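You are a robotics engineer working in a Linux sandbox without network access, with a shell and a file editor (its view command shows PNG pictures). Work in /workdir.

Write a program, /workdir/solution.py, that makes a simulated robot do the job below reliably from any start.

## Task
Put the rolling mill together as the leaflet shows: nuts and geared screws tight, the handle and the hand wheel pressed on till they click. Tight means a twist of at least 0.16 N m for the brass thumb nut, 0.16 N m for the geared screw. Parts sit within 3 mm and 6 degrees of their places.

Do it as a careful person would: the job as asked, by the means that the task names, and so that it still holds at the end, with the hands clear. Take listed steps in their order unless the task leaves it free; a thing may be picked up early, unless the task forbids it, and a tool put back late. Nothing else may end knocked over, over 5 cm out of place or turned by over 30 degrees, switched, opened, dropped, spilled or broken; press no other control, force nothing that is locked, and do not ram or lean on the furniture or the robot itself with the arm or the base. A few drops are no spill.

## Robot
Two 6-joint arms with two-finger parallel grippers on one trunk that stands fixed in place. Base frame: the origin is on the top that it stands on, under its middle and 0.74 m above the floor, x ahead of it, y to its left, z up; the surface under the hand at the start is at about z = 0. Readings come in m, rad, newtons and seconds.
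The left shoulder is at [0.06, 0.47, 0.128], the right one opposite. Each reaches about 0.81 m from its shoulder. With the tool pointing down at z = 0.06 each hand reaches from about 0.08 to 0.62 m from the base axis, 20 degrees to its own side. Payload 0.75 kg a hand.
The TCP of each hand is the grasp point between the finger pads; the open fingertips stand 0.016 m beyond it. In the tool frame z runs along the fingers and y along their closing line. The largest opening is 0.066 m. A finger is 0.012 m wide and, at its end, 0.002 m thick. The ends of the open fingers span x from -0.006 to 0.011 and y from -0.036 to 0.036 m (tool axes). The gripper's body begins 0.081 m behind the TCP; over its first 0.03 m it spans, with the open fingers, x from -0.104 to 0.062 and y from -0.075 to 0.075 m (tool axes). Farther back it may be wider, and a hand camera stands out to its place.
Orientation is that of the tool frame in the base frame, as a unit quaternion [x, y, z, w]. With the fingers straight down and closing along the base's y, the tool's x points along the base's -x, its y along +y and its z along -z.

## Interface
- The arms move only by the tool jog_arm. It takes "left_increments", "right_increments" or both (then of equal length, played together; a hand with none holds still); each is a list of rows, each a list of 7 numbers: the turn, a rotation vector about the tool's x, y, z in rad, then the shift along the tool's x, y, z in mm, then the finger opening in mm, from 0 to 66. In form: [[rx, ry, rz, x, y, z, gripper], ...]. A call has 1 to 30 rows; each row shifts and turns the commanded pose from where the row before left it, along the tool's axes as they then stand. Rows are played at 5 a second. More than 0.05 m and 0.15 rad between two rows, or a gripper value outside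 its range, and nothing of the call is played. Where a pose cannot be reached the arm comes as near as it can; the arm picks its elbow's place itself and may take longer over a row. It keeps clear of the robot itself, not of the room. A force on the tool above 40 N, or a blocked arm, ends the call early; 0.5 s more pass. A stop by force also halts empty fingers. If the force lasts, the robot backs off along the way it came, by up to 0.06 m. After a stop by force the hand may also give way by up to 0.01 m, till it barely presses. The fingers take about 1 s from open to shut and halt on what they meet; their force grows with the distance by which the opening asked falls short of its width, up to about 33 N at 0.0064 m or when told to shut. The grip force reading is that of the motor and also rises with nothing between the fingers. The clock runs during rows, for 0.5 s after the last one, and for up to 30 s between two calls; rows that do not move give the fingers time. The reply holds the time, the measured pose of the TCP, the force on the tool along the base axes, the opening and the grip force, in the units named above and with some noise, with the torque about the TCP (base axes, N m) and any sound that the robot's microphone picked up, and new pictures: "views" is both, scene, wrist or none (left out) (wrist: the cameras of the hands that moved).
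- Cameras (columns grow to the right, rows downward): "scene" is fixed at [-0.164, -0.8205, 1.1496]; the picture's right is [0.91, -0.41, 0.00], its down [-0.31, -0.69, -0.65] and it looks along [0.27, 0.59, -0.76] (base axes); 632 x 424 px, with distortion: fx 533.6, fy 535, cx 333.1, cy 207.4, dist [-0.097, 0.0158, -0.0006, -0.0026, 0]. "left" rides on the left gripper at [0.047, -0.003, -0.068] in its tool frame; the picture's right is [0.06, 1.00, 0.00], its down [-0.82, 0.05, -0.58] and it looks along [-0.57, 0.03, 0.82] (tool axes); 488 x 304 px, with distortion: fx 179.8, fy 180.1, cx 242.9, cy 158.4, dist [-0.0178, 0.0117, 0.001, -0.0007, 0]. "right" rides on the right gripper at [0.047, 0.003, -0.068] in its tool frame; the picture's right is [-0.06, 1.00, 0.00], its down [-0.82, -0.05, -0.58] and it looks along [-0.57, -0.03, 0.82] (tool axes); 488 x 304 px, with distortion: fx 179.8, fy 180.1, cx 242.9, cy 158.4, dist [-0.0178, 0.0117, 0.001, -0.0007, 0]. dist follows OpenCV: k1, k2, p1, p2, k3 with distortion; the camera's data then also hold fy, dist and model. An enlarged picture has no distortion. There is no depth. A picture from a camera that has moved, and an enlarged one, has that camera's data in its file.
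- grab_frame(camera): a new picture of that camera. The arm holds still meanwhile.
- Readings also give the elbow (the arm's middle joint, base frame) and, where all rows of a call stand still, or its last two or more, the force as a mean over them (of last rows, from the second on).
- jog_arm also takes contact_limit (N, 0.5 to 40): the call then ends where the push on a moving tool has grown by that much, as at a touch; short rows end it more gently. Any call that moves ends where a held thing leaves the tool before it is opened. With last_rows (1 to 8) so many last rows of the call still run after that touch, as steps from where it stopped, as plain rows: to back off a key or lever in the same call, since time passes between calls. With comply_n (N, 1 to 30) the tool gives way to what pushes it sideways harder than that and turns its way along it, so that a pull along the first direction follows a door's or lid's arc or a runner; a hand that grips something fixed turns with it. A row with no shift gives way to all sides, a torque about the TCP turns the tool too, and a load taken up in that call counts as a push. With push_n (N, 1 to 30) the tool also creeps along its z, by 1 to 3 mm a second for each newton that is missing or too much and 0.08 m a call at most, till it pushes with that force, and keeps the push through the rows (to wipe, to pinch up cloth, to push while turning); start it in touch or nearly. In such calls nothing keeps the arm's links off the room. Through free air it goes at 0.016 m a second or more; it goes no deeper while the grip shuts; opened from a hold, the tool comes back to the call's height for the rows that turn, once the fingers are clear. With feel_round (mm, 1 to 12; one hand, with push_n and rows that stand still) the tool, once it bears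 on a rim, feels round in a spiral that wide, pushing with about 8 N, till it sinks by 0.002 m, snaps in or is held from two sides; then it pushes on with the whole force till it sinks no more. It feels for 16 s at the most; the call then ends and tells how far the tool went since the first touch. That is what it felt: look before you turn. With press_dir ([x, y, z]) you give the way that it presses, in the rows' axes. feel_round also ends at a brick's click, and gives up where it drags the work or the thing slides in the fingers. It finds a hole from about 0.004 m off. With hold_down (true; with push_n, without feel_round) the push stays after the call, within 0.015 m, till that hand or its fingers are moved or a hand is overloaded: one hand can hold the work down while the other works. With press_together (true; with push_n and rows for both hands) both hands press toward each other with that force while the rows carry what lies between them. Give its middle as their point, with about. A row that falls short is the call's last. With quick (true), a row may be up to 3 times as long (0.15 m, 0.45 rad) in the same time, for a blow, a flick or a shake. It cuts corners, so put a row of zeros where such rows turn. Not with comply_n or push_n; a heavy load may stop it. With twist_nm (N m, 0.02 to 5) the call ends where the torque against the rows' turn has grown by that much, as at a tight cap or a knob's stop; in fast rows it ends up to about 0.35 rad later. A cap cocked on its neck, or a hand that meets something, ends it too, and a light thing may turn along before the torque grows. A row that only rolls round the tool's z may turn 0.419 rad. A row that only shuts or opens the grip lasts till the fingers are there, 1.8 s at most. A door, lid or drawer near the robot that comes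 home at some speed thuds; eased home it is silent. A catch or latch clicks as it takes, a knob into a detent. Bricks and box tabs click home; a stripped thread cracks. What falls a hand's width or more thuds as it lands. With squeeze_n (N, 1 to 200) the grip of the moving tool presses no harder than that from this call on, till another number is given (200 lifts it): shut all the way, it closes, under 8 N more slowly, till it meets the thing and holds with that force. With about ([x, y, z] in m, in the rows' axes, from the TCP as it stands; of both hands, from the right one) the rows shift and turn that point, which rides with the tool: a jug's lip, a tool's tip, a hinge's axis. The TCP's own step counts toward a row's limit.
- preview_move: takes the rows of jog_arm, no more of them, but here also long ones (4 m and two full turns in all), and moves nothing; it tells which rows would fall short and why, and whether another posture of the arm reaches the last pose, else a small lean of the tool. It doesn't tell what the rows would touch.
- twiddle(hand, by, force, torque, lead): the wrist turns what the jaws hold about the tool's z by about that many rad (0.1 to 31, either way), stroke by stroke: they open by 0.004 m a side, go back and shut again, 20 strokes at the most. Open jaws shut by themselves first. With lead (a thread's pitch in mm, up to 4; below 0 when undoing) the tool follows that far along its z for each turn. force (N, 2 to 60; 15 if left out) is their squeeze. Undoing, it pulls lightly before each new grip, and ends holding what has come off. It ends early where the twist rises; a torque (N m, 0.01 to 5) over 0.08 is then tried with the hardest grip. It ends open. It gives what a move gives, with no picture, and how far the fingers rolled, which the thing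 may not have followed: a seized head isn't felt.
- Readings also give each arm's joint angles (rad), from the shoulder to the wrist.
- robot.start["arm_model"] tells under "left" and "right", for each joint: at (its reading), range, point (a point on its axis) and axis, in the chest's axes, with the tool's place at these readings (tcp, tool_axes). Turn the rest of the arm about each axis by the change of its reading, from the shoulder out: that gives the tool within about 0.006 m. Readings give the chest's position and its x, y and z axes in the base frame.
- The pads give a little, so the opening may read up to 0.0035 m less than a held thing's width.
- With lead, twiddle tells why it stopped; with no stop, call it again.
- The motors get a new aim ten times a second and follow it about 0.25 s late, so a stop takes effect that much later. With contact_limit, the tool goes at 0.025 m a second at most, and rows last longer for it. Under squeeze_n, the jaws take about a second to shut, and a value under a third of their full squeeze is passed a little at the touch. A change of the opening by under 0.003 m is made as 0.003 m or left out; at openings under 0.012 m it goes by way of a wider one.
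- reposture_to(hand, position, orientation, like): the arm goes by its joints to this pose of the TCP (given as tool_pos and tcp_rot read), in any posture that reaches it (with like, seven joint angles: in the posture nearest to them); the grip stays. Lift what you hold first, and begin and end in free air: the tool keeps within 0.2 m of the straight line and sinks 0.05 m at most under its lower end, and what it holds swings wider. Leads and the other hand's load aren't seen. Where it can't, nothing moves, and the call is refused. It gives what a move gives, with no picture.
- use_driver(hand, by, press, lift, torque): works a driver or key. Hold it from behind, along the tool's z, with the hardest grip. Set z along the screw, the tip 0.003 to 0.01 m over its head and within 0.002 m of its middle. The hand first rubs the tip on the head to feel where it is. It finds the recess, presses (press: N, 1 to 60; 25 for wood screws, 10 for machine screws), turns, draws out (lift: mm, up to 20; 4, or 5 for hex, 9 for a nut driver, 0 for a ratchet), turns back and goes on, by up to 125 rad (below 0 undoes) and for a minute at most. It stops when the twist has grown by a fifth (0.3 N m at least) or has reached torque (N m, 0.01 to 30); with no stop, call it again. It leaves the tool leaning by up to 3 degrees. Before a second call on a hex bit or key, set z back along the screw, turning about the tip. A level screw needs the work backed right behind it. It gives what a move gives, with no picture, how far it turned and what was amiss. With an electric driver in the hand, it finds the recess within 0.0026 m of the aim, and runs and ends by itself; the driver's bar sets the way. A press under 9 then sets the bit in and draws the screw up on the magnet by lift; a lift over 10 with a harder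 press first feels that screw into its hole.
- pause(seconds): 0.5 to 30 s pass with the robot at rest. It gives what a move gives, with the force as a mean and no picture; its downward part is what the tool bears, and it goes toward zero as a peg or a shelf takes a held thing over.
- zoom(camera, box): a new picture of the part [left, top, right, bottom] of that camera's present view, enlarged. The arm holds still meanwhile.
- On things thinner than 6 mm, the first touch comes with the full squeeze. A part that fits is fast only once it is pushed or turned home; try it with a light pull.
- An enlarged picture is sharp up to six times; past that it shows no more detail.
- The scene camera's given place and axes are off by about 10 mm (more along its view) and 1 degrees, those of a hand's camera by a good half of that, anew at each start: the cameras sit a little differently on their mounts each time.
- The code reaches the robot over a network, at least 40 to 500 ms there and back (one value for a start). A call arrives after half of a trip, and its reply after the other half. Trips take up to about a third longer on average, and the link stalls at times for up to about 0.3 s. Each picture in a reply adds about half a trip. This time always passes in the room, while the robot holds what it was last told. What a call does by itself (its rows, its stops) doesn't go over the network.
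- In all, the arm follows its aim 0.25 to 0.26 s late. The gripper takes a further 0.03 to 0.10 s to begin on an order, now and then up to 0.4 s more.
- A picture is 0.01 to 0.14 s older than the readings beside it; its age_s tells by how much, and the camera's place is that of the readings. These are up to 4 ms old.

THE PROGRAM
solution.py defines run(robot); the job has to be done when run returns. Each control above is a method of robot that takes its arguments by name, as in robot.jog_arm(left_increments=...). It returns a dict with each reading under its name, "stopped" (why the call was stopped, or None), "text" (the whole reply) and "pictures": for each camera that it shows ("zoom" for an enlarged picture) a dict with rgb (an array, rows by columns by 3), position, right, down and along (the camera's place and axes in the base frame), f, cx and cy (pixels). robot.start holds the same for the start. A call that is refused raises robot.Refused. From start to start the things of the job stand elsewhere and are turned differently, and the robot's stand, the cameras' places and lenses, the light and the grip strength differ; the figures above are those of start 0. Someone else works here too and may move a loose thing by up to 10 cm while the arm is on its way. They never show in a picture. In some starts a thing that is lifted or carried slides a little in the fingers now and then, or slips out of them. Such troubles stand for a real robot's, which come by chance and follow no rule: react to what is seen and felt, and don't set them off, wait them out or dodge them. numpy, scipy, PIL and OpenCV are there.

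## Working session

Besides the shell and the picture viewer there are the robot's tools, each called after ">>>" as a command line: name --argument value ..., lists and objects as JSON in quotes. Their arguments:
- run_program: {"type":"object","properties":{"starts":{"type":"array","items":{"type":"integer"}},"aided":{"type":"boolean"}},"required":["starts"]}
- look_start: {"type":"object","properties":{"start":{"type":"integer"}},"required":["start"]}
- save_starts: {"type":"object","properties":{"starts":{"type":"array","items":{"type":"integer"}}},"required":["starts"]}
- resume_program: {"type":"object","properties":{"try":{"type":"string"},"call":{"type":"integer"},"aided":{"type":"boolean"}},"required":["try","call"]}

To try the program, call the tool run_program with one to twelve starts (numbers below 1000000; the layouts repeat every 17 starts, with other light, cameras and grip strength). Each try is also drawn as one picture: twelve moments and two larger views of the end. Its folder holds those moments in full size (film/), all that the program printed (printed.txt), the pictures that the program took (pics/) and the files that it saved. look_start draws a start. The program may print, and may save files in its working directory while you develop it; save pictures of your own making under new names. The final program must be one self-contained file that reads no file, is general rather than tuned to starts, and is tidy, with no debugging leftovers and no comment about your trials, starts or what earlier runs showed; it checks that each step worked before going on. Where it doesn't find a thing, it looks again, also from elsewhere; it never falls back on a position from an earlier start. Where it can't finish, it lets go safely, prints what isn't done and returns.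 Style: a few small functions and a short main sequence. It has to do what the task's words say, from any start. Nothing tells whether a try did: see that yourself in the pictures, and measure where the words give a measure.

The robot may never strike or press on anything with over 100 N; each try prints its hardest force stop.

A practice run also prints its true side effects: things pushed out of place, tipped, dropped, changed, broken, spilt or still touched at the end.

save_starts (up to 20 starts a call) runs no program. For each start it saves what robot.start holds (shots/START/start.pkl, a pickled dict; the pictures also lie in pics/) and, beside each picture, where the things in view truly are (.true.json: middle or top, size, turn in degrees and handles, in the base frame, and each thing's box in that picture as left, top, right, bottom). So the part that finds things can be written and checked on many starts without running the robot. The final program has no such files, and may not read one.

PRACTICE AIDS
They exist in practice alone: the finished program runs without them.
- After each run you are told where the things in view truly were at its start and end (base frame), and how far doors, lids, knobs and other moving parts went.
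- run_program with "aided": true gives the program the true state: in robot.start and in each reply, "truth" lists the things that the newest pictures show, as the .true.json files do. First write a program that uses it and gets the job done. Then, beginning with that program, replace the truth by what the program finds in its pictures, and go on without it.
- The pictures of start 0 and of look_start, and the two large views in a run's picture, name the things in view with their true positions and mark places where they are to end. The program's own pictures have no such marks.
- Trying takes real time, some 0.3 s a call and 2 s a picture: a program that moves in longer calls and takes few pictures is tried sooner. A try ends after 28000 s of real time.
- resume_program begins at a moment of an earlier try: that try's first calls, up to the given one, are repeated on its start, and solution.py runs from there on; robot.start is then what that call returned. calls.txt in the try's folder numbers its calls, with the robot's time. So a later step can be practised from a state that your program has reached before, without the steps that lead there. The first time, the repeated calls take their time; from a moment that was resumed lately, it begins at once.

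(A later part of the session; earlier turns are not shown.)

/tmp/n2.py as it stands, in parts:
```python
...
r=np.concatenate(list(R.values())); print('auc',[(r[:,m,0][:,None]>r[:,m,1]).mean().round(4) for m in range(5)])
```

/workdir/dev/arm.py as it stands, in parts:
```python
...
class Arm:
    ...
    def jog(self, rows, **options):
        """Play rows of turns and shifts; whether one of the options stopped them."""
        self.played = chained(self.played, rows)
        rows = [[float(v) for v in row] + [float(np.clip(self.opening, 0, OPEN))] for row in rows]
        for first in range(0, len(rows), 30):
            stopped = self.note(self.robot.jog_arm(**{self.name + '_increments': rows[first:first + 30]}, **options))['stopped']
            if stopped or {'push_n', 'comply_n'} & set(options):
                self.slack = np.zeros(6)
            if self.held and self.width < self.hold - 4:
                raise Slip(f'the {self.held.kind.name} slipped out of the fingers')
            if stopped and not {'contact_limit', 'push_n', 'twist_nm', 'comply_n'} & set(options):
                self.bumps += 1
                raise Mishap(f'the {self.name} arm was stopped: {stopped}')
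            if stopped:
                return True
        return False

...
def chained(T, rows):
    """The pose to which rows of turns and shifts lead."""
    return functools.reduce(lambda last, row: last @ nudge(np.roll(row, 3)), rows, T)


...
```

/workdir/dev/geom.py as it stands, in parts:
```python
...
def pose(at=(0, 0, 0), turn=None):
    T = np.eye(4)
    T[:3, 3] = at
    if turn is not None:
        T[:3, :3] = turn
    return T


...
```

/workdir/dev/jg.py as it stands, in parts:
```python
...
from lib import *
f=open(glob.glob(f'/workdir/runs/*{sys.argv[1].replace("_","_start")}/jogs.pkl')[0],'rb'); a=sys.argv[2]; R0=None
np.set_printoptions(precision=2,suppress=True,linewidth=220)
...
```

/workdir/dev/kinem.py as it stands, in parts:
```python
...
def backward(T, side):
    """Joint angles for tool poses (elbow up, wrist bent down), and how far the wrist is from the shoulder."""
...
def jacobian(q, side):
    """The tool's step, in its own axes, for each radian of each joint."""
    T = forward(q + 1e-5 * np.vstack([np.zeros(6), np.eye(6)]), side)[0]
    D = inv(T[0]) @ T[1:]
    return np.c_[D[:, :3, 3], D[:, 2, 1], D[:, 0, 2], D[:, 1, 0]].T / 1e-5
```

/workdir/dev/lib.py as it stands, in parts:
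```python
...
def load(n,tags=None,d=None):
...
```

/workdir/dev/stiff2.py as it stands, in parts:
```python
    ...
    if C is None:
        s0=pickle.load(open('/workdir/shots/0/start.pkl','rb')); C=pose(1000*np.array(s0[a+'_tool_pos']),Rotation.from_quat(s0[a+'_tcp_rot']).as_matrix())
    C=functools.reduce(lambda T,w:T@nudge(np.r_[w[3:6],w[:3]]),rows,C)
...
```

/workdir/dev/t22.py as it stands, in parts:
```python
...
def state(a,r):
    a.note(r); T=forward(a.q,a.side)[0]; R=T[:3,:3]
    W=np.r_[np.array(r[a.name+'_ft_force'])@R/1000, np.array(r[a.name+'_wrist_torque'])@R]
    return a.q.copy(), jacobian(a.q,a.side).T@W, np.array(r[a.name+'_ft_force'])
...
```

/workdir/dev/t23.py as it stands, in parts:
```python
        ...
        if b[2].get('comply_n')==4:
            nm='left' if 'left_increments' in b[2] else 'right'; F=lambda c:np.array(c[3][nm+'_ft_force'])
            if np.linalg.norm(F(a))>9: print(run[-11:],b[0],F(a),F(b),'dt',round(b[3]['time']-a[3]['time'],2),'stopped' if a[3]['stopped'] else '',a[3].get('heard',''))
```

```bash
cd /workdir/dev; export OMP_NUM_THREADS=1 OPENBLAS_NUM_THREADS=1; cat lib.py kinem.py; cat > t28.py <<'E'
from lib import *
f=open(glob.glob(f'/workdir/runs/*{sys.argv[1].replace("_","_start")}/jogs.pkl')[0],'rb'); a=sys.argv[2]; last=None
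np.set_printoptions(precision=2,suppress=True,linewidth=220)
while True:
    try: n,name,k,r=pickle.load(f)
    except EOFError: break
    T=pose(1000*np.array(r[a+'_tool_pos']),Rotation.from_quat(r[a+'_tcp_rot']).as_matrix())
    if int(sys.argv[3])<=n<=int(sys.argv[4]):
        rows=np.array(k.get(a+'_increments',[[0]*7]))[:,:6]
        C=chained(last,rows); print(n,'cmd',C[:3,3]-last[:3,3],np.degrees(Rotation.from_matrix(C[:3,:3]@last[:3,:3].T).as_rotvec()),'moved',T[:3,3]-last[:3,3],'z',T[:3,2],'y',T[:3,1],r['stopped'])
    last=T
E
python t28.py 027_44 right 1212 1223; python t28.py 027_35 right 863 876
```

```text
import re, pickle, sys, json, time, os
sys.path.insert(0,'/workdir/dev')
exec(open('/workdir/dev/devlib.py').read())
for _f in ('kinem','parts','kinds','arm','calib','survey','sight','grasp','world','steps','start','plan'):
    if os.path.exists(f'/workdir/dev/{_f}.py'): exec(compile(open(f'/workdir/dev/{_f}.py').read(),_f+'.py','exec'))
class FakeRobot:
    def __init__(s,n=0): s.start=pickle.load(open(f'/workdir/shots/{n}/start.pkl','rb'))
import glob
def rundir(n): return sorted(glob.glob(f'/workdir/runs/01[01]_start{n}' if n<15 else f'/workdir/runs/012_start{n}'))[-1]
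def load(n,tags=None,d=None):
    d=d or rundir(n); L=pickle.load(open(d+'/log.pkl','rb')); st=pickle.load(open(d+'/extra.pkl','rb'))['state']
    out=[]
    for e in L:
        if tags and e['tag'] not in tags: continue
        er=st[:12] if e['side']==1 else st[12:24]
        a=Arm.__new__(Arm); a.side=e['side']; a.errors=er; a.q=e['q']; a.width=e['width']
        v=View(e['pic'],a); v.side=e['side']; v.tag=e['tag']; v.fingers=v.blockers([])[0]; out.append(v)
    return out,shift(*st[24:26])@spin(Z,np.degrees(st[26]))
def ortho(v,x,y,z,k=2,T=np.eye(4),grid=20):
    gx,gy=np.meshgrid(np.arange(x[0],x[1],1/k),np.arange(y[0],y[1],1/k),indexing='ij')
    u=v.project(apply(inv(v.camera)@T,np.dstack([gx,gy,np.full_like(gx,z)]))).astype(np.float32)
    im=cv2.remap(v.rgb,u[...,0],u[...,1],cv2.INTER_CUBIC)
    if grid:
        for a in range(int(np.ceil(x[0]/grid))*grid,int(x[1]),grid):
            cv2.putText(im,str(a),(0,int((a-x[0])*k)+4),0,.35,(255,0,255),1)
            for b in range(int(np.ceil(y[0]/grid))*grid,int(y[1]),grid): cv2.circle(im,(int((b-y[0])*k),int((a-x[0])*k)),1,(255,0,255),-1)
        for b in range(int(np.ceil(y[0]/grid))*grid,int(y[1]),grid): cv2.putText(im,str(b),(int((b-y[0])*k)-12,9),0,.33,(255,0,255),1)
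    return im
def truth(n):
    seen={}
    for f in glob.glob(f'/workdir/shots/{n}/pics/*.true.json'):
        for t in json.load(open(f))['things']: seen[t['name'],tuple(t['centre'])]=t
    return list(seen.values())
KK={k.name:k for k in PARTS+(FRAME,LEAFLET,ROLLER_BOARD,PARTS_BOARD,ROBOT,WALL,UNSEEN)}
def loadview(run,n):
    d=glob.glob(f'/workdir/runs/*{run.replace("_","_start")}')[0]; e=pickle.load(open(f'{d}/views/{n:03d}.pkl','rb'))
    a=Arm.__new__(Arm); a.side=e['side']; a.errors=e['errors']; a.q=e['q']; a.width=e['width']; a.held=None
    v=View(dict(rgb=cv2.imdecode(e['png'],1),f=e['f'],cx=e['cx'],cy=e['cy']),a); v.drawn=e['drawn']; v.things=[]
    for name,T,seat,grip in e['world'] or []:
        v.things.append(Thing(KK[name],T)); v.things[-1].seat,v.things[-1].grip=seat,grip
    return v
def cell_from(path,n=0):
    c=pickle.load(open(path,'rb')); cell=Cell(FakeRobot(n)); cell.things=[]; cal=cell.calibration
    for name,T,seat,grip in c['world']:
        cell.things.append(Thing(KK[name],T)); cell.things[-1].seat,cell.things[-1].grip=seat,grip
    cal.state,cal.covariance=c['state'],c['cov']
    if cell.things[1].kind is not WALL: cell.things.insert(1, Thing(WALL, shift(y=590 if n in (4, 8) else 640)))
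    if cell.things[2].kind is not WALL: cell.things.insert(2, Thing(WALL, shift(BACK_WALL, 400) @ spin(Z, -90)))
    cell.place_wall(cell.things[1].pose[1, 3])
    for a in cell.arms: a.errors=cal.state[cal.block(a)]
    cell.frame=[t for t in cell.things if t.kind is FRAME][0]; cell.boards=[t for t in cell.things if t.kind in (ROLLER_BOARD,PARTS_BOARD)]
    cell.rebuild_mill(); return cell
def say(*a): print(*a)
def dif(A, B):
    s = step_of(inv(A) @ B); return np.r_[s[:3], np.degrees(s[3:])].round(1)
# ---------------------------------------------------------------- the arms' kinematics

UPPER_ARM, FOREARM, HAND = np.array([59.55, 0, 300]), 300.0, 199.8
LOW = np.array([-3.0, -1.7, 0.2, -3.0, -1.8, -2.95])
HIGH = np.array([3.0, 1.2, 2.9, 3.0, 2.15, 2.95])


def turns(axis, angles):
    """Rotation matrices about the y axis (1) or the z axis (2)."""
    R = np.zeros(np.shape(angles) + (3, 3))
    a, b = (axis + 1) % 3, (axis + 2) % 3
    R[..., axis, axis], R[..., a, a], R[..., b, b] = 1, np.cos(angles), np.cos(angles)
    R[..., b, a], R[..., a, b] = np.sin(angles), -np.sin(angles)
    return R


def shoulder(side):
    return np.array([60.0, 470.0 * side, 128.0])


def forward(q, side):
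    """Tool poses and elbow places for joint angles; side is 1 for the left arm and -1 for the right."""
    q = np.moveaxis(np.asarray(q, float), -1, 0)
    upper = turns(2, -side * q[0]) @ turns(1, q[1])
    fore = upper @ turns(1, q[2])
    T = np.zeros(q.shape[1:] + (4, 4))
    T[..., :3, :3] = fore @ turns(2, -side * q[3]) @ turns(1, q[4]) @ turns(2, -side * q[5])
    elbow = shoulder(side) + upper @ UPPER_ARM
    T[..., :3, 3], T[..., 3, 3] = elbow + FOREARM * fore[..., 2] + HAND * T[..., :3, 2], 1
    return T, elbow


def backward(T, side):
    """Joint angles for tool poses (elbow up, wrist bent down), and how far the wrist is from the shoulder."""
    w = T[..., :3, 3] - HAND * T[..., :3, 2] - shoulder(side)
    upper, kink, far = np.linalg.norm(UPPER_ARM), np.arctan2(UPPER_ARM[0], UPPER_ARM[2]), np.linalg.norm(w, axis=-1)
    bend = np.arccos(np.clip((far ** 2 - upper ** 2 - FOREARM ** 2) / (2 * upper * FOREARM), -1, 1))
    heading = np.arctan2(w[..., 1], w[..., 0])
    lean = np.arctan2(np.hypot(w[..., 0], w[..., 1]), w[..., 2]) - np.arctan2(FOREARM * np.sin(bend), upper + FOREARM * np.cos(bend))
    R = np.swapaxes(turns(2, heading) @ turns(1, lean + bend), -1, -2) @ T[..., :3, :3]
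    return np.stack([-side * heading, lean - kink, bend + kink, -side * np.arctan2(R[..., 1, 2], R[..., 0, 2]),
                     np.arccos(np.clip(R[..., 2, 2], -1, 1)), -side * np.arctan2(R[..., 2, 1], -R[..., 2, 0])], -1), far


def jacobian(q, side):
    """The tool's step, in its own axes, for each radian of each joint."""
    T = forward(q + 1e-5 * np.vstack([np.zeros(6), np.eye(6)]), side)[0]
    D = inv(T[0]) @ T[1:]
    return np.c_[D[:, :3, 3], D[:, 2, 1], D[:, 0, 2], D[:, 1, 0]].T / 1e-5


1212 cmd [-0.16  5.72  0.  ] [ 0.01  0.   -0.  ] moved [ 0.3  5.4 -0.4] z [ 0.34  0.28 -0.9 ] y [-0.94  0.   -0.35] None
1213 cmd [ 0.19 10.34  0.16] [ 0.04 -0.1  -0.2 ] moved [-0.3  9.8  0. ] z [ 0.34  0.28 -0.9 ] y [-0.94  0.   -0.35] None
1214 cmd [0. 0. 0.] [0. 0. 0.] moved [ 1.7  2.3 -0.1] z [ 0.34  0.25 -0.91] y [-0.94  0.01 -0.35] None
1215 cmd [0. 0. 0.] [0. 0. 0.] moved [0.1 0.6 0. ] z [ 0.34  0.23 -0.91] y [-0.94  0.01 -0.34] None
1216 cmd [0. 0. 0.] [0. 0. 0.] moved [-0.7  2.  -0.1] z [ 0.34  0.21 -0.92] y [-0.94  0.02 -0.35] None
1217 cmd [-1.63 -7.   -0.83] [0. 0. 0.] moved [ 0.1  0.1 -0.2] z [ 0.34  0.22 -0.91] y [-0.94  0.02 -0.35] None
1218 cmd [-0.17 -4.08  1.38] [0. 0. 0.] moved [-0.8  0.   0. ] z [ 0.35  0.23 -0.91] y [-0.94  0.03 -0.35] None
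1219 cmd [ 1.26 -1.29 -0.08] [0. 0. 0.] moved [-0.1  0.   0. ] z [ 0.35  0.23 -0.91] y [-0.94  0.03 -0.35] None
1220 cmd [0. 0. 0.] [0. 0. 0.] moved [-7.4  6.7  1.9] z [ 0.34  0.25 -0.9 ] y [-0.94  0.02 -0.35] None
1221 cmd [ -5.97 -29.94   4.48] [ 1.25 -0.05  0.81] moved [-12.2 -22.2  12.5] z [ 0.34  0.3  -0.89] y [-0.93 -0.   -0.36] None
1222 cmd [17.61 -7.94 84.58] [ 15.07  18.11 -29.83] moved [11.2 -8.5 73.6] z [ 0.22  0.38 -0.9 ] y [-0.85  0.52  0.01] None
863 cmd [-0.23 10.54  0.05] [0.03 0.01 0.  ] moved [-0.3 11.3  0.1] z [ 0.34  0.32 -0.89] y [-0.93 -0.04 -0.37] None
864 cmd [0. 0. 0.] [0. 0. 0.] moved [ 1.3  2.7 -0.8] z [ 0.34  0.29 -0.9 ] y [-0.93 -0.04 -0.36] None
865 cmd [0. 0. 0.] [0. 0. 0.] moved [ 0.4  0.6 -0.1] z [ 0.34  0.27 -0.9 ] y [-0.93 -0.03 -0.36] None
866 cmd [0. 0. 0.] [0. 0. 0.] moved [-1.4  1.5  0. ] z [ 0.34  0.26 -0.91] y [-0.93 -0.02 -0.36] None
867 cmd [-1.02 -7.   -0.49] [0. 0. 0.] moved [-0.1  0.1 -0.1] z [ 0.35  0.26 -0.9 ] y [-0.93 -0.02 -0.36] None
868 cmd [ 0.01 -3.86  1.09] [0. 0. 0.] moved [-0.4 -0.2  0.1] z [ 0.35  0.27 -0.9 ] y [-0.93 -0.02 -0.37] None
869 cmd [ 1.23 -1.39 -0.06] [0. 0. 0.] moved [-0.1  0.   0. ] z [ 0.35  0.27 -0.9 ] y [-0.93 -0.02 -0.37] None
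870 cmd [ 1.91 -1.06 -0.64] [0. 0. 0.] moved [-0.1 -0.1  0.1] z [ 0.34  0.27 -0.9 ] y [-0.93 -0.02 -0.36] None
871 cmd [ 1.52 -0.92 -0.89] [0. 0. 0.] moved [0. 0. 0.] z [ 0.34  0.27 -0.9 ] y [-0.93 -0.02 -0.36] None
872 cmd [ 1.08 -1.43 -0.3 ] [0. 0. 0.] moved [ 0.1 -0.1  0. ] z [ 0.34  0.28 -0.9 ] y [-0.93 -0.02 -0.36] None
873 cmd [0. 0. 0.] [0. 0. 0.] moved [-6.2  6.1  0.9] z [ 0.34  0.3  -0.89] y [-0.93 -0.03 -0.36] None
874 cmd [ -5.23 -30.68   2.68] [1.31 0.14 0.65] moved [-17.5 -13.2  11.7] z [ 0.33  0.37 -0.87] y [-0.92 -0.09 -0.39] None
875 cmd [ 16.98 -16.36  89.65] [ 12.17  20.11 -31.94] moved [ 22.2 -30.1  77.5] z [ 0.22  0.36 -0.9 ] y [-0.85  0.52 -0.  ] None
```

```bash
cd /workdir/dev; export OMP_NUM_THREADS=1 OPENBLAS_NUM_THREADS=1; cat > t29.py <<'E'
from lib import *
np.set_printoptions(precision=2,suppress=True,linewidth=220)
for run in sys.argv[1:]:
  for a,side in (('left',1),('right',-1)):
    f=open(glob.glob(f'/workdir/runs/*{run.replace("_","_start")}/jogs.pkl')[0],'rb'); last=None; D=[]
    while True:
        try: n,name,k,r=pickle.load(f)
        except EOFError: break
        T=pose(1000*np.array(r[a+'_tool_pos']),Rotation.from_quat(r[a+'_tcp_rot']).as_matrix())
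        q=backward(T,side)[0]; J=jacobian(q,side)
        tau=J.T@np.r_[np.array(r[a+'_ft_force'])@T[:3,:3]/1000,np.array(r[a+'_wrist_torque'])@T[:3,:3]]
        if last is not None and a+'_increments' in k and not r['stopped'] and not {'push_n','comply_n'}&set(k) and last[3]:
            rows=np.array(k[a+'_increments'])[:,:6]; C=chained(last[0],rows)
            dc=backward(C,side)[0]-last[1]
            if np.abs(dc).max()<0.06: D.append(np.r_[dc-(q-last[1]),tau-last[2]])
        last=T,q,tau,not r['stopped'] and not {'push_n','comply_n'}&set(k)
    D=np.array(D); out=[]
    for j in range(6):
        x,y=D[:,j],D[:,6+j]; K=-(x@y)/(x@x); out.append(f'{K:6.1f} r{np.corrcoef(x,y)[0,1]:.2f} s{np.std(y+K*x):.2f}')
    print(run,a,len(D),' | '.join(out))
E
python t29.py 027_35 027_44 027_38 027_47 027_34; tail -3 /tmp/dry/out.txt; cat /tmp/dry.txt
```

```text
027_35 left 155   37.5 r-0.21 s0.36 |   34.7 r-0.25 s1.17 |   82.4 r-0.30 s1.10 |    2.9 r-0.04 s0.16 |   45.3 r-0.23 s0.70 |    4.4 r-0.58 s0.04
027_35 right 164   51.9 r-0.33 s0.40 |   11.0 r-0.08 s1.25 |   86.7 r-0.43 s1.12 |    6.3 r-0.10 s0.17 |   20.2 r-0.15 s0.71 |    4.1 r-0.57 s0.04
027_44 left 271   34.0 r-0.19 s0.36 |   17.0 r-0.11 s1.32 |   51.7 r-0.27 s1.17 |    4.4 r-0.09 s0.16 |   16.1 r-0.12 s0.74 |    4.2 r-0.58 s0.04
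027_44 right 69   54.5 r-0.43 s0.42 |    4.3 r-0.04 s1.51 |   99.0 r-0.62 s1.28 |    7.7 r-0.18 s0.18 |  -24.3 r0.14 s1.10 |   -0.0 r0.01 s0.04
027_38 left 126   -7.4 r0.03 s0.42 |   22.5 r-0.24 s1.00 |   66.0 r-0.34 s1.02 |   -2.2 r0.03 s0.17 |   15.9 r-0.09 s0.76 |    5.0 r-0.64 s0.04
027_38 right 219   30.6 r-0.21 s0.43 |    8.9 r-0.06 s1.24 |  105.6 r-0.47 s1.21 |    9.4 r-0.14 s0.17 |   -1.0 r0.01 s0.73 |    5.1 r-0.67 s0.03
027_47 left 132   59.4 r-0.32 s0.35 |   46.0 r-0.30 s1.11 |   35.2 r-0.18 s0.98 |    8.2 r-0.11 s0.18 |   31.0 r-0.28 s0.49 |    6.0 r-0.60 s0.04
027_47 right 155   58.6 r-0.35 s0.37 |   31.7 r-0.23 s1.21 |   38.7 r-0.17 s1.21 |    7.0 r-0.14 s0.16 |   35.9 r-0.21 s0.84 |    4.6 r-0.61 s0.04
027_34 left 154   15.2 r-0.09 s0.36 |   41.9 r-0.31 s1.07 |   69.2 r-0.38 s0.90 |    4.6 r-0.07 s0.17 |    8.0 r-0.07 s0.55 |    4.3 r-0.59 s0.04
027_34 right 174   66.6 r-0.83 s0.38 |   30.7 r-0.25 s1.16 |   72.0 r-0.40 s1.17 |   32.2 r-0.56 s0.22 |   44.9 r-0.33 s0.86 |    5.3 r-0.64 s0.05
[3246 0s v295] checkpoint 19
[3246 0s v295] cpu 8.4
[3248 0s v295] END 0 0
[72 0s v28] PLAN short bearing [399.  78.  11.] left 1.0 w 29.2 tilt 8 8 drop 14.0 direct 
[95 0s v37] PLAN short bearing [118. 153.  11.] left 0.5 w 29.2 tilt 8 8 drop 14.0 direct 
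[116 0s v46] PLAN plain roller [376. 307.  32.] left 0.8 w 32 tilt 7 8 drop 0.0 direct 
[139 0s v55] PLAN tall bearing [438. 155.  17.] left 0.8 w 29.2 tilt 0 0 drop 0.0 direct 
[161 0s v64] PLAN tall bearing [273. 284.  26.] left 1.1 w 29.2 tilt 8 8 drop 0.0 direct 
[183 0s v73] PLAN grooved roller [439. 317.  32.] left 0.1 w 32 tilt 1 0 drop 0.0 direct 
[206 0s v82] PLAN pressure block [133.  49.   9.] left 1.4 w 29.2 tilt 8 8 drop 6.0 direct 
[229 0s v91] PLAN pressure block [320. 253.  18.] left 1.4 w 29.2 tilt 8 8 drop 6.0 direct 
[251 0s v100] PLAN feed table [ 499. -415.   33.] right 0.9 w 53.6 tilt 8 8 drop 0.0 direct 
[276 0s v109] PLAN gear guard [ 242. -356.   57.] right 0.0 w 44 tilt 0 0 drop 0.0 [125.  30.   0.] 
[290 0s v113] PLAN gear guard [125.  30.  48.] left 0.2 w 44 tilt 0 0 drop 0.0 direct 
[313 0s v122] PLAN bridge [ 425. -175.   29.] right 0.7 w 16.1 tilt 15 15 drop 0.0 direct 
[333 0s v128] PLAN washer [ 274. -216.   18.] right 2.5 w 17.6 tilt 15 15 drop 5.0 direct 
[354 0s v135] PLAN washer [ 232. -215.   18.] right 1.5 w 17.6 tilt 0 0 drop 3.0 direct 
[374 0s v142] PLAN thumb nut [187. -15.   7.] left 0.7 w 21.6 tilt 0 0 drop 7.5 direct 
[1010 0s v161] FAILED 13
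[1010 0s v161] PLAN thumb nut [  52. -242.    7.] right 0.6 w 21.6 tilt 8 8 drop 7.5 direct 
[1646 0s v180] FAILED 14
[1646 0s v180] PLAN geared screw [172. -94.  26.] left 0.1 w 46.6 tilt 7 8 drop 9.5 direct 
[2282 0s v199] FAILED 15
[2282 0s v199] PLAN geared screw [ 340. -224.   37.] right 0.1 w 46.6 tilt 1 0 drop 9.5 direct 
[2918 0s v218] FAILED 16
[2918 0s v218] PLAN brass gear [ 277. -412.   15.] right 0.7 w 17.6 tilt 15 15 drop 0.0 direct 
[2938 0s v225] PLAN handle [ 147. -193.    8.] right 6.9 w 17 tilt 15 75 drop 4.5 direct 
[3163 0s v276] FAILED 18
[3163 0s v276] PLAN hand wheel [ 253. -322.   37.] right 1.1 w 55.6 tilt 14 25 drop 3.5 direct 
[3246 0s v295] FAILED 19
```

```bash
cd /workdir/runs; ls 027_start44 | grep -v "^cp_" | head -20; ls 027_start44/film | head -20; cat 027_start44/printed.txt | head; ls 027_start44/pics | tail -4; grep -l "wheel" 027_start44/*.txt 027_start44/*.json 2>/dev/null
```

```text
calls.txt
film
film.png
jogs.pkl
out.txt
pics
printed.txt
solution.py
views
00_0s.png
01_59s.png
02_111s.png
03_190s.png
04_316s.png
05_500s.png
06_812s.png
07_1103s.png
08_1363s.png
09_1590s.png
10_1956s.png
11_2402s.png
994_zoom.json
994_zoom.png
998_zoom.json
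998_zoom.png
027_start44/out.txt
```

```bash
cd /workdir/dev; cat world.py; cat parts.py | sed -n 1,200p
```

```text
# ---------------------------------------------------------------- the work place

class Cell:
    """The arms and what is known of the things. `mill` is the frame together with the parts that are seated in it,
    and `doubted` are the sightings of parts that came to nothing."""

    def __init__(self, robot):
        self.arms = [Arm(robot, 'left'), Arm(robot, 'right')]
        self.calibration = Calibration(self.arms)
        self.things = [Thing(ROBOT, np.eye(4)), Thing(WALL, np.eye(4)), Thing(WALL, shift(BACK_WALL, 400) @ spin(Z, -90))]
        self.boards, self.frame, self.mill, self.doubted, self.surveys = [], None, FRAME, [], 0
        self.place_wall(NEAREST_WALL)

    @property
    def clicked(self):
        return any(arm.clicked for arm in self.arms)

    @property
    def busy(self):
        """The arm that is at work."""
        return min(self.arms, key=lambda arm: arm.parked)

    def place_wall(self, y):
        self.things[1].pose, self.arms[0].rear = shift(y=y), y - shoulder(1)[1] - 60

    def place_mill(self, where):
        self.frame.pose = where
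        for thing in self.things:
            if thing.seat is not None:
                thing.pose = where @ thing.seat

    def rebuild_mill(self):
        shape = Shape(2.0).add(FRAME.shape, np.eye(4))
        for thing in self.things:
            if thing.seat is not None:
                shape.add(thing.kind.rough, thing.seat)
        self.mill = Kind('mill', shape, None, 360)

    def loose(self):
        """The things that are neither part of the mill nor in a hand."""
        return [thing for thing in self.things if thing.seat is None and thing.grip is None and thing is not self.frame]

    def missing(self):
        """The kinds of the parts whose places are not known."""
        return [kind for kind in PARTS for _ in range(kind.count - sum(thing.kind is kind for thing in self.things))]

    def near(self, point, skip=None, reach=60.0):
        """The things that are known to stand where they may hide something at this point."""
        return [thing for thing in self.things if thing is not skip and (thing.seat is not None or thing in (self.frame, *self.boards)) and
                np.linalg.norm(thing.middle - point) < thing.kind.shape.ball[1] + reach]

    def room(self, tool, opening, skip=None, most=25.0, load=None):
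        """How far the hand and its load stay from the table, from all things and from where the robot lets no finger go."""
        fingers = apply(tool, [(0, a * (opening / 2 + 10), -40) for a in (-1, 1)])
        for x, y, radius, top in ((0, 0, 88, 130), (60, 470, 141, 170), (60, -470, 141, 170)):
            most = min(most, np.maximum(np.hypot(*(fingers[:, :2] - (x, y)).T) - radius, fingers[:, 2] - top).min())
        for shape, T in [(hand_shape(round(opening)), tool)] + ([(load.kind.shape, tool @ load.grip)] if load else []):
            low, back = (shape.skin @ T[2, :3]).min() + T[2, 3], inv(T)
            most = min(most, low)
            for thing in self.things:
                if thing is not skip and thing.grip is None and thing.middle[2] + thing.kind.shape.ball[1] + most > low:
                    most = shape.gap(thing.kind.shape, back @ thing.pose, most)
        return most

    def route(self, arm, goal, level):
        """A way to the goal at this height, and by how much it comes too near to anything."""
        stations = [arm.tool] + [arm.eased(shift(z=level - T[2, 3]) @ T) for T in (arm.tool, goal) if T[2, 3] < level - 10] + [goal]
        path = np.vstack([arm.sweep(a, b) for a, b in zip(stations, stations[1:])])
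        tools = np.vstack([[arm.tool], forward(path + arm.errors[:6], arm.side)[0]])
        rooms = np.array([self.room(T, arm.width if arm.held else arm.opening, load=arm.held) for T in tools])
        needs = [rooms[k] - 2 + 0.25 * np.linalg.norm(tools[:, :3, 3] - tools[k, :3, 3], axis=1) for k in (0, -1)]
        return path, (np.minimum(np.minimum(*needs), 22) - rooms).max()

    def travel(self, arm, goal):
        """Go to a pose in free air, over whatever stands between, with the other arm out of the way."""
        for other in self.arms:
            if other is not arm and not other.parked:
                self.park(other)
        self.fly(arm, goal)

    def fly(self, arm, goal):
        far, best = np.linalg.norm(goal[:2, 3] - arm.tool[:2, 3]) > 60, (None, np.inf)
        for level in (130 * far, 180, 220, 260, 300, 350):
            best = min(best, self.route(arm, goal, level), key=lambda each: each[1])
            if best[1] <= 0:
                break
        arm.parked = False
        arm.follow(best[0])

    def park(self, arm):
        self.fly(arm, look_poses(arm, (260, 400 * arm.side, 0), 365, headings=(0,), slopes=(0, -10, 10))[0])
        arm.parked = True

    def view_from_best(self, arm, thing, elsewhere=False):
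        """Go to a pose nearby from which much of a thing shows, and its height too; if asked, from another side than now.
        Tells whether there is such a pose."""
        poses = look_poses(arm, thing.middle, 140 + thing.kind.shape.ball[1], range(-180, 180, 20), (35, 45, 55))
        costs = 0.1 * np.abs((arm.joints(poses) - arm.q) * [4, 4, 3, 1, 1, 0.6]).sum(1) + 0.03 * arm.effort(poses)
        if elsewhere:
            costs += np.linalg.norm((poses @ arm.mount - arm.camera)[:, :3, 3], axis=1) < 90
        best, others = (-np.inf, None), self.near(thing.middle, thing)
        for k in np.argsort(costs)[:30]:
            back = inv(poses[k] @ arm.mount)
            if 1 - costs[k] > best[0] and self.room(poses[k], arm.opening) > 15:
                hiding = [arm.fingers()] + [(other.kind.shape, back @ other.pose) for other in others]
                shown = [len(View.any().edges(thing.kind.rough, back @ thing.pose, each, 100)[0]) for each in (hiding, ())]
                best = max(best, (shown[0] / max(shown[1], 1) - costs[k], poses[k]), key=lambda each: each[0])
        if best[1] is not None:
            self.travel(arm, best[1])
        return best[1] is not None

    def picture(self, arm, things, margin=8.0):
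        """An enlarged picture of these things, with a margin in mm."""
        points = np.vstack([apply(inv(arm.mount) @ thing.grip if thing is arm.held else inv(arm.camera) @ thing.pose, thing.kind.shape.skin)
                            for thing in things])
        return arm.zoom_on(points, 3 + 180 * margin / points[:, 2].mean())

    def hand(self, arm):
        """What the hand hides from its camera."""
        return [arm.fingers()] + ([(arm.held.kind.shape, inv(arm.mount) @ arm.held.grip)] if arm.held else [])

    def see_mill(self, arm):
        """Measure where the mill stands as this arm sees it from here, looking wider if need be.
        False if it should show but does not."""
        flat, back, others = flattened(self.frame.pose), inv(arm.camera), self.hand(arm)
        if len(View.any().edges(self.mill.shape, back @ flat, others)[0]) < 20:
            return True
        for least in (0.4, 0.52):
            if least > 0.5:
                view = arm.zoom([0, 0, 488, 304])
                starts = match(view, self.mill.shape, [back @ flat @ spin(Z, turn) for turn in range(-45, 46, 3)], 120, others, scale=2)
                fits = [view.fit(self.mill.shape, view.fit(self.mill.shape, start, spread(15, 8), others)[0], spread(5, 3), others) for _, start in starts[:6]]
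                flat = flattened(arm.camera @ max(fits, key=lambda fit: fit[2], default=[back @ flat])[0])
                say('  wide look', [round(fit[2], 2) for fit in fits], dif(self.frame.pose, flat))
            view = self.picture(arm, [Thing(FRAME, flat)], 0)
            seen, _, self.frame.share = track(view, self.mill, back @ flat, spread((2.5, 2.5, 1.5), (0.4, 0.4, 1)), others, 10)
            self.frame.sure = self.frame.share > least
            if self.frame.sure:
                self.place_mill(arm.camera @ seen)
                break
        return self.frame.sure

    def find_mill(self, arm):
        """Look for the mill from farther off: it may have been pushed."""
        poses = [T for T in look_poses(arm, self.frame.middle, 280, range(-120, 121, 40), (20, 35), 85) if self.room(T, arm.opening) > 15]
        for T in sorted(poses, key=lambda each: float(arm.effort(each)))[:4]:
            self.travel(arm, T)
            if self.see_mill(arm):
                return
        raise Mishap('the mill is not to be found')

    def see_load(self, arm):
        """Measure how the part sits in the fingers, in which it may have slid or swung; whether it was found."""
        thing, back, pinch = arm.held, inv(arm.mount), shift(2.5, 0, 12)
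        view, down = self.picture(arm, [thing], 12), arm.tool[2, :3] * [-1, 0, -1]
        others = view.blockers(self.near(arm.tool[:3, 3], thing))
        for swings, slides, mm, least in (((0,), (0,), 2, 0.6), ((0, -9, 9, -20, 20, -35, 35), (0, 5, -5, 10), 3, 0.42)):
            covariance = carry(spread((mm, 0.5, mm), (2, 6, 2)), inv(thing.grip) @ pinch)
            guesses = [back @ pose(down * slide) @ pinch @ spin(Y, swing) @ inv(pinch) @ thing.grip for swing in swings for slide in slides]
            seen, _, thing.share = max((track(view, thing.kind, guess, covariance, others, 8) for guess in guesses),
                                       key=lambda fit: fit[2] - np.linalg.norm(step_of(inv(fit[0]) @ back @ thing.grip) * [1, 1, 1, 50, 50, 50]) / 170)
            if thing.share > least:
                thing.grip = arm.mount @ seen
                return True
        return False

    def identify(self, arm, thing, least):
        """Make sure from close by what a part is and how it lies; whether at least this share of its edges shows."""
        kinds = [kind for kind in twins(thing.kind) if sum(other.kind is kind and other.seat is not None for other in self.things) < kind.count]
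        found = recognise(self.picture(arm, [thing], 22), kinds, thing, self.near(thing.middle, thing), self.boards)
        say('  identify', thing.kind.name, found and (found.kind.name, round(found.share, 2), found.middle - thing.middle, round(angle(found.pose[:3, 2], Z))))
        thing.share = found.share if found else 0.0
        thing.sure = thing.share > least
        if thing.sure:
            thing.kind, thing.pose = found.kind, unspun(found.kind, nearest(found.pose @ symmetries(found.kind), thing.pose), thing.pose)
        return thing.sure

    def see_part(self, arm, thing, guesses, mm=(3, 3, 0.8), degrees=3):
        """Measure a part that should be within a few `mm` of one of these poses; whether it is there."""
        view = self.picture(arm, [Thing(thing.kind, guess) for guess in guesses], 10)
        others = view.blockers(self.near(thing.middle, thing))
        fits = [track(view, thing.kind, inv(arm.camera) @ guess, lying(thing.kind, guess, mm, degrees), others, 3 * max(mm[0], 1.2)) for guess in guesses]
        seen, _, thing.share = max(fits, key=lambda fit: fit[2])
        if len(guesses) > 1: say('     guesses', [(round(fit[2], 2), dif(guesses[0], arm.camera @ fit[0])[:3].tolist()) for fit in fits])
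        if thing.share > 0.42:
            thing.pose = arm.camera @ seen
        return thing.share > 0.42


def heading_of(T):
    return np.degrees(np.arctan2(T[1, 0], T[0, 0]))


def flattened(T, z=0.0):
    """The pose stood upright at this height."""
    return shift(*T[:2, 3], z) @ spin(Z, heading_of(T))


# ---------------------------------------------------------------- the parts, each in the mill's axes with its foot at z = 0

BOARD, NEAREST_WALL, BACK_WALL, TOP_WIDTH = 9.0, 580.0, 730.0, 1200.0


def keys_shape():
    """What tells one end of the frame from the other: the feed table's socket and the guard's pins."""
    s = Shape(2.0)
    for a in (-1, 1):
        s.box((a * 8.9, a * 12.4), (-54.6, -29.8), (14, 27.7))
        s.box((-8.9, 8.9), (a * 8.9 - 42.2, a * 12.4 - 42.2), (14, 27.7))
    s.drop_seams()
    for a in (-1, 1):
        s.rod(2.6, (14, 26.8), at=(-75, a * 31.2, 0))
    return s


def frame_shape():
    s = Shape(2.0)
    s.box((-94.7, 94.7), (-54.7, 54.7), (6.3, 14))
    for a in (-1, 1):
        s.box((a * 39.6, a * 56.4), (-17.4, 17.4), (14, 33.6))
        s.box((a * 39.6, a * 56.4), (17.4, 34.6), (14, 117.6))
        s.box((a * 39.6, a * 56.4), (-17.4, -34.6), (14, 117.6))
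    s.drop_seams()
    for a in (-1, 1):
        s.rod(2.95, (117.6, 145.3), at=(a * 48, a * 26, 0))
        s.rod(2.9, (117.6, 131.5), at=(a * 48, -a * 26, 0))
    return s.add(keys_shape(), np.eye(4))


def block_shape(height, groove_below, groove_above):
    s = Shape()
    s.box((-14.6, 14.6), (-16.4, 16.4), (7.6 * groove_below, height - 7.6 * groove_above), edges=False)
    for a in (-1, 1):
        s.box((-14.6, 14.6), (a * 7.6, a * 16.4), (0, height), edges=False)
        half = [(-14.6, 22), (-9.65, 22), (-9.65, 16.4), (9.65, 16.4), (9.65, 22), (14.6, 22)]
        for z, groove, arc in ((0, groove_below, (0, 180)), (height, groove_above, (180, 360))):
            s.path(*[(x, a * y, z) for x, y in [(-14.6, 7.6 * groove), *half, (14.6, 7.6 * groove)]])
            if groove:
                s.path((-14.6, a * 7.6, z), (14.6, a * 7.6, z))
                s.ring(np.array([a * 14.6, 0, z]), 7.6, 0, arc)
        for x, y in half:
            s.path((x, a * y, 0), (x, a * y, height))
        for b in (-1, 1):
            s.box((b * 9.65, b * 14.6), (a * 7.6, a * 22), (0, height), edges=False)
    return s


def guard_shape():
    s = Shape(2.0)
    s.box((-9.5, -7), (-22, 22), (0, 97))
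    s.box((-7, 9.5), (-19.5, 19.5), (94.5, 97))
    for a in (-1, 1):
        s.box((-7, 9.5), (a * 19.5, a * 22), (0, 97))
        s.box((-9.5, 9.5), (a * 22, a * 40), (0, 2))
    s.drop_seams()
    for a in (-1, 1):
        s.ring(np.array([0, a * 31.2, 2]), 3.8)
    return s


def table_shape():
    s = Shape()
    s.box((-8, 8), (-8, 8), (0, 55))
    s.box((-26.8, 26.8), (-22, 22), (55, 59))
    for a in (-1, 1):
        s.box((a * 24, a * 26.8), (-22, 22), (59, 66))
    s.drop_seams()
    return s


def bridge_shape():
    s = Shape(2.0)
    s.box((-62, 62), (-37, 37), (0, 9.7))
    s.rod(8.05, (9.7, 31.7))
    s.rod(5, (31.7, 40.6))
    for a in (-1, 1):
        for y, radius in ((-26, 3.45), (0, 5.3), (26, 3.45)):
            s.ring(np.array([a * 48, y, 9.7]), radius)
    return s


def round_shape(*rods, hole=0.0, cog=None, pitch=1.0):
    """Rods (radius, from, to) along z, with a hole through them; cog is (teeth, root, tip, from, to)."""
    s = Shape(pitch)
    for radius, *span in rods:
        s.rod(radius, span)
    if cog:
        s.teeth, root, tip, *span = cog
        s.rod(root, span, edges=False)
        t = (np.arange(s.teeth)[:, None] + [-0.38, -0.13, 0.13, 0.38]).ravel() * 2 * np.pi / s.teeth
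        r = np.tile([root, tip, tip, root], s.teeth)
        for level in span:
            corners = np.c_[r * np.cos(t), r * np.sin(t), np.full(len(t), level)]
            s.path(*corners, corners[0])
    for level in (s.points[:, 2].min(), s.points[:, 2].max()) if hole else ():
        s.ring(Z * level, hole)
    return s


def roller_shape(*ends):
    return round_shape((16.6, -76.7, -65.6), (7, -65.6, -32), (16, -32, 32), *ends, pitch=1.5)


def handle_shape():
    s = round_shape((8.5, 0, 25.5))
    s.ring(np.zeros(3), 4.2)
    for a in (-1, 1):
        s.rod(5.9, (a * 6, a * 35.8), 0, at=(0, 0, 19))
    return s


def board_shape(*boxes):
    s = Shape(3.0)
    s.box((-135, 135), (-135, 135), (0, BOARD))
    for x, y, top in boxes:
        s.box(x, y, (BOARD, top))
    return s


def leaflet_shape():
    s, up = Shape(4.0), np.array([0.497, 0, 0.868])
    s.hull([up * h + [x, y, 2] for h in (0, 320) for x in (0, 5) for y in (-212, 212)])
    s.box((5, 170), (-212, 212), (0, 4), edges=False)
    for line in ([(-212, 320), (-212, 0), (212, 0), (212, 320), (-212, 320)], [(-207, 95), (207, 95)],
                 *[[(y, 8), (y, 92)] for y in (-67, 69, 135.5)]):
        s.path(*[up * h + [0, y, 2] for y, h in line])
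    return s


def robot_shape():
    """The trunk and the feet of both arms."""
    s = Shape(6.0)
    s.rod(56, (0, 45))
    s.rod(32, (45, 260))
    for y in (-470, 470):
        s.rod(105, (0, 20), at=(60, y, 0))
        s.rod(63, (20, 80), at=(60, y, 0))
        s.rod(42, (80, 170), at=(60, y, 0))
    return s


def wall_shape():
    s = Shape(60.0)
    s.box((-200, 900), (0, 60), (0, 800))
    return s


def unseen_shape():
    """The space that may be taken before the table has been looked over."""
    s = Shape(25.0)
    s.box((100, 700), (-620, 620), (0, 110))
    s.box((190, 420), (-150, 200), (0, 150))
    s.box((500, 700), (-300, 330), (0, 280))
    return s


@functools.lru_cache(None)
def finger_shape(opening, edges=True):
    """Both fingers in the tool's axes, with the edges that the hand's camera sees against the background."""
    s = Shape(1.0)
    for a in (-1, 1):
        def corner(h, near, outer):
            y = opening / 2 + (1.64 + 0.451 * min(h, 50) if outer else 0.1 * h - 0.08)
            return np.array([9.0 + 0.2 * h if near else -0.93 - 0.356 * h, a * y, 16 - h])
        s.hull([corner(h, near, outer) for h in (0, 50, 66) for near in (0, 1) for outer in (0, 1)])
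        if edges:
            s.path(corner(34, 0, 0), corner(0, 0, 0), corner(0, 1, 0))
            s.path(corner(0, 1, 1), corner(30, 1, 1))
    return s


@functools.lru_cache(None)
def jaw_shape(opening):
    """What the hand hides from its camera: the fingers and their knuckles."""
    s = Shape().add(finger_shape(opening, edges=False), np.eye(4))
    for a in (-1, 1):
        s.box((-25, 22), (a * (opening / 2 + 4), a * (opening / 2 + 45)), (-81, -42), edges=False)
    return s


@functools.lru_cache(None)
def hand_shape(opening):
    """The whole hand in the tool's axes, for keeping it clear of things."""
    s = Shape(3.0)
    s.solids = list(finger_shape(opening, edges=False).solids)
    for a in (-1, 1):
        s.box((-25, 25), (a * (opening / 2 + 6), a * (opening / 2 + 25)), (-81, -50))
        for x, y in itertools.product(((-1, -0.356), (9, 0.2)), ((0, 0.1), (1.7, 0.451))):
            s.path(*[(x[0] + x[1] * h, a * (opening / 2 + y[0] + y[1] * min(h, 50)), 16 - h) for h in (-1.5, 50, 66)])
    s.pitch = 7.0
    s.box((-25, 25), (-75, 75), (-111, -72))
    s.box((-108, -25), (-23, 23), (-140, -92))
    s.box((35, 62), (-13, 13), (-111, -55))
    s.box((-32, 32), (-38, 38), (-230, -111))
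    return s
```

```bash
cd /workdir/dev; export OMP_NUM_THREADS=1 OPENBLAS_NUM_THREADS=1; cat ed.py; grep -nE "say\(|dif\(|#dbg" head.py geom.py kinem.py shape.py view.py parts.py kinds.py arm.py calib.py survey.py sight.py grasp.py world.py steps.py start.py plan.py | grep -vE "^[a-z.]+:[0-9]+: *say\(" | cut -c1-170; cat head.py geom.py; which pyflakes flake8 pylint; python -c "import pyflakes" 
```

```text
def sub(f,a,b):
    s=open(f).read(); assert s.count(a)==1,(f,a,s.count(a)); open(f,'w').write(s.replace(a,b))
world.py:184:        if len(guesses) > 1: say('     guesses', [(round(fit[2], 2), dif(guesses[0], arm.camera @ fit[0])[:3].tolist()) for fit in fits])
plan.py:262:    before = thing.pose  #dbg
plan.py:286:    log = []  #dbg
plan.py:292:            log.append(round(float(arm.twist), 2))  #dbg
plan.py:316:        d0 = dif(goal, arm.tool)  #dbg
import contextlib
import functools
import itertools

import cv2
import numpy as np
from scipy.spatial import ConvexHull
from scipy.spatial.transform import Rotation

# ---------------------------------------------------------------- poses (4 x 4 matrices, millimetres)

X, Y, Z = np.eye(3)


def pose(at=(0, 0, 0), turn=None):
    T = np.eye(4)
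    T[:3, 3] = at
    if turn is not None:
        T[:3, :3] = turn
    return T


def spin(axis, degrees):
    return pose(turn=Rotation.from_rotvec(np.radians(degrees) * np.asarray(axis, float)).as_matrix())


def shift(x=0.0, y=0.0, z=0.0):
    return pose((x, y, z))


def inv(T):
    return pose(-T[:3, :3].T @ T[:3, 3], T[:3, :3].T)


def apply(T, points):
    return np.asarray(points, float) @ T[:3, :3].T + T[:3, 3]


def nudge(step):
    """The pose of a step: a shift, then a rotation vector."""
    return pose(step[:3], cv2.Rodrigues(np.asarray(step[3:], float))[0])


def step_of(T):
    return np.r_[T[:3, 3], Rotation.from_matrix(T[:3, :3]).as_rotvec()]


def unit(v):
    v = np.asarray(v, float)
    return v / (np.linalg.norm(v, axis=-1, keepdims=True) + 1e-12)


def angle(a, b):
    return np.degrees(np.arccos(np.clip(unit(a) @ unit(b), -1, 1)))

which: no pyflakes in (/usr/local/sbin:/usr/local/bin:/usr/sbin:/usr/bin:/sbin:/bin)
which: no flake8 in (/usr/local/sbin:/usr/local/bin:/usr/sbin:/usr/bin:/sbin:/bin)
which: no pylint in (/usr/local/sbin:/usr/local/bin:/usr/sbin:/usr/bin:/sbin:/bin)
Traceback (most recent call last):
  File "<string>", line 1, in <module>
    import pyflakes
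ModuleNotFoundError: No module named 'pyflakes'
```

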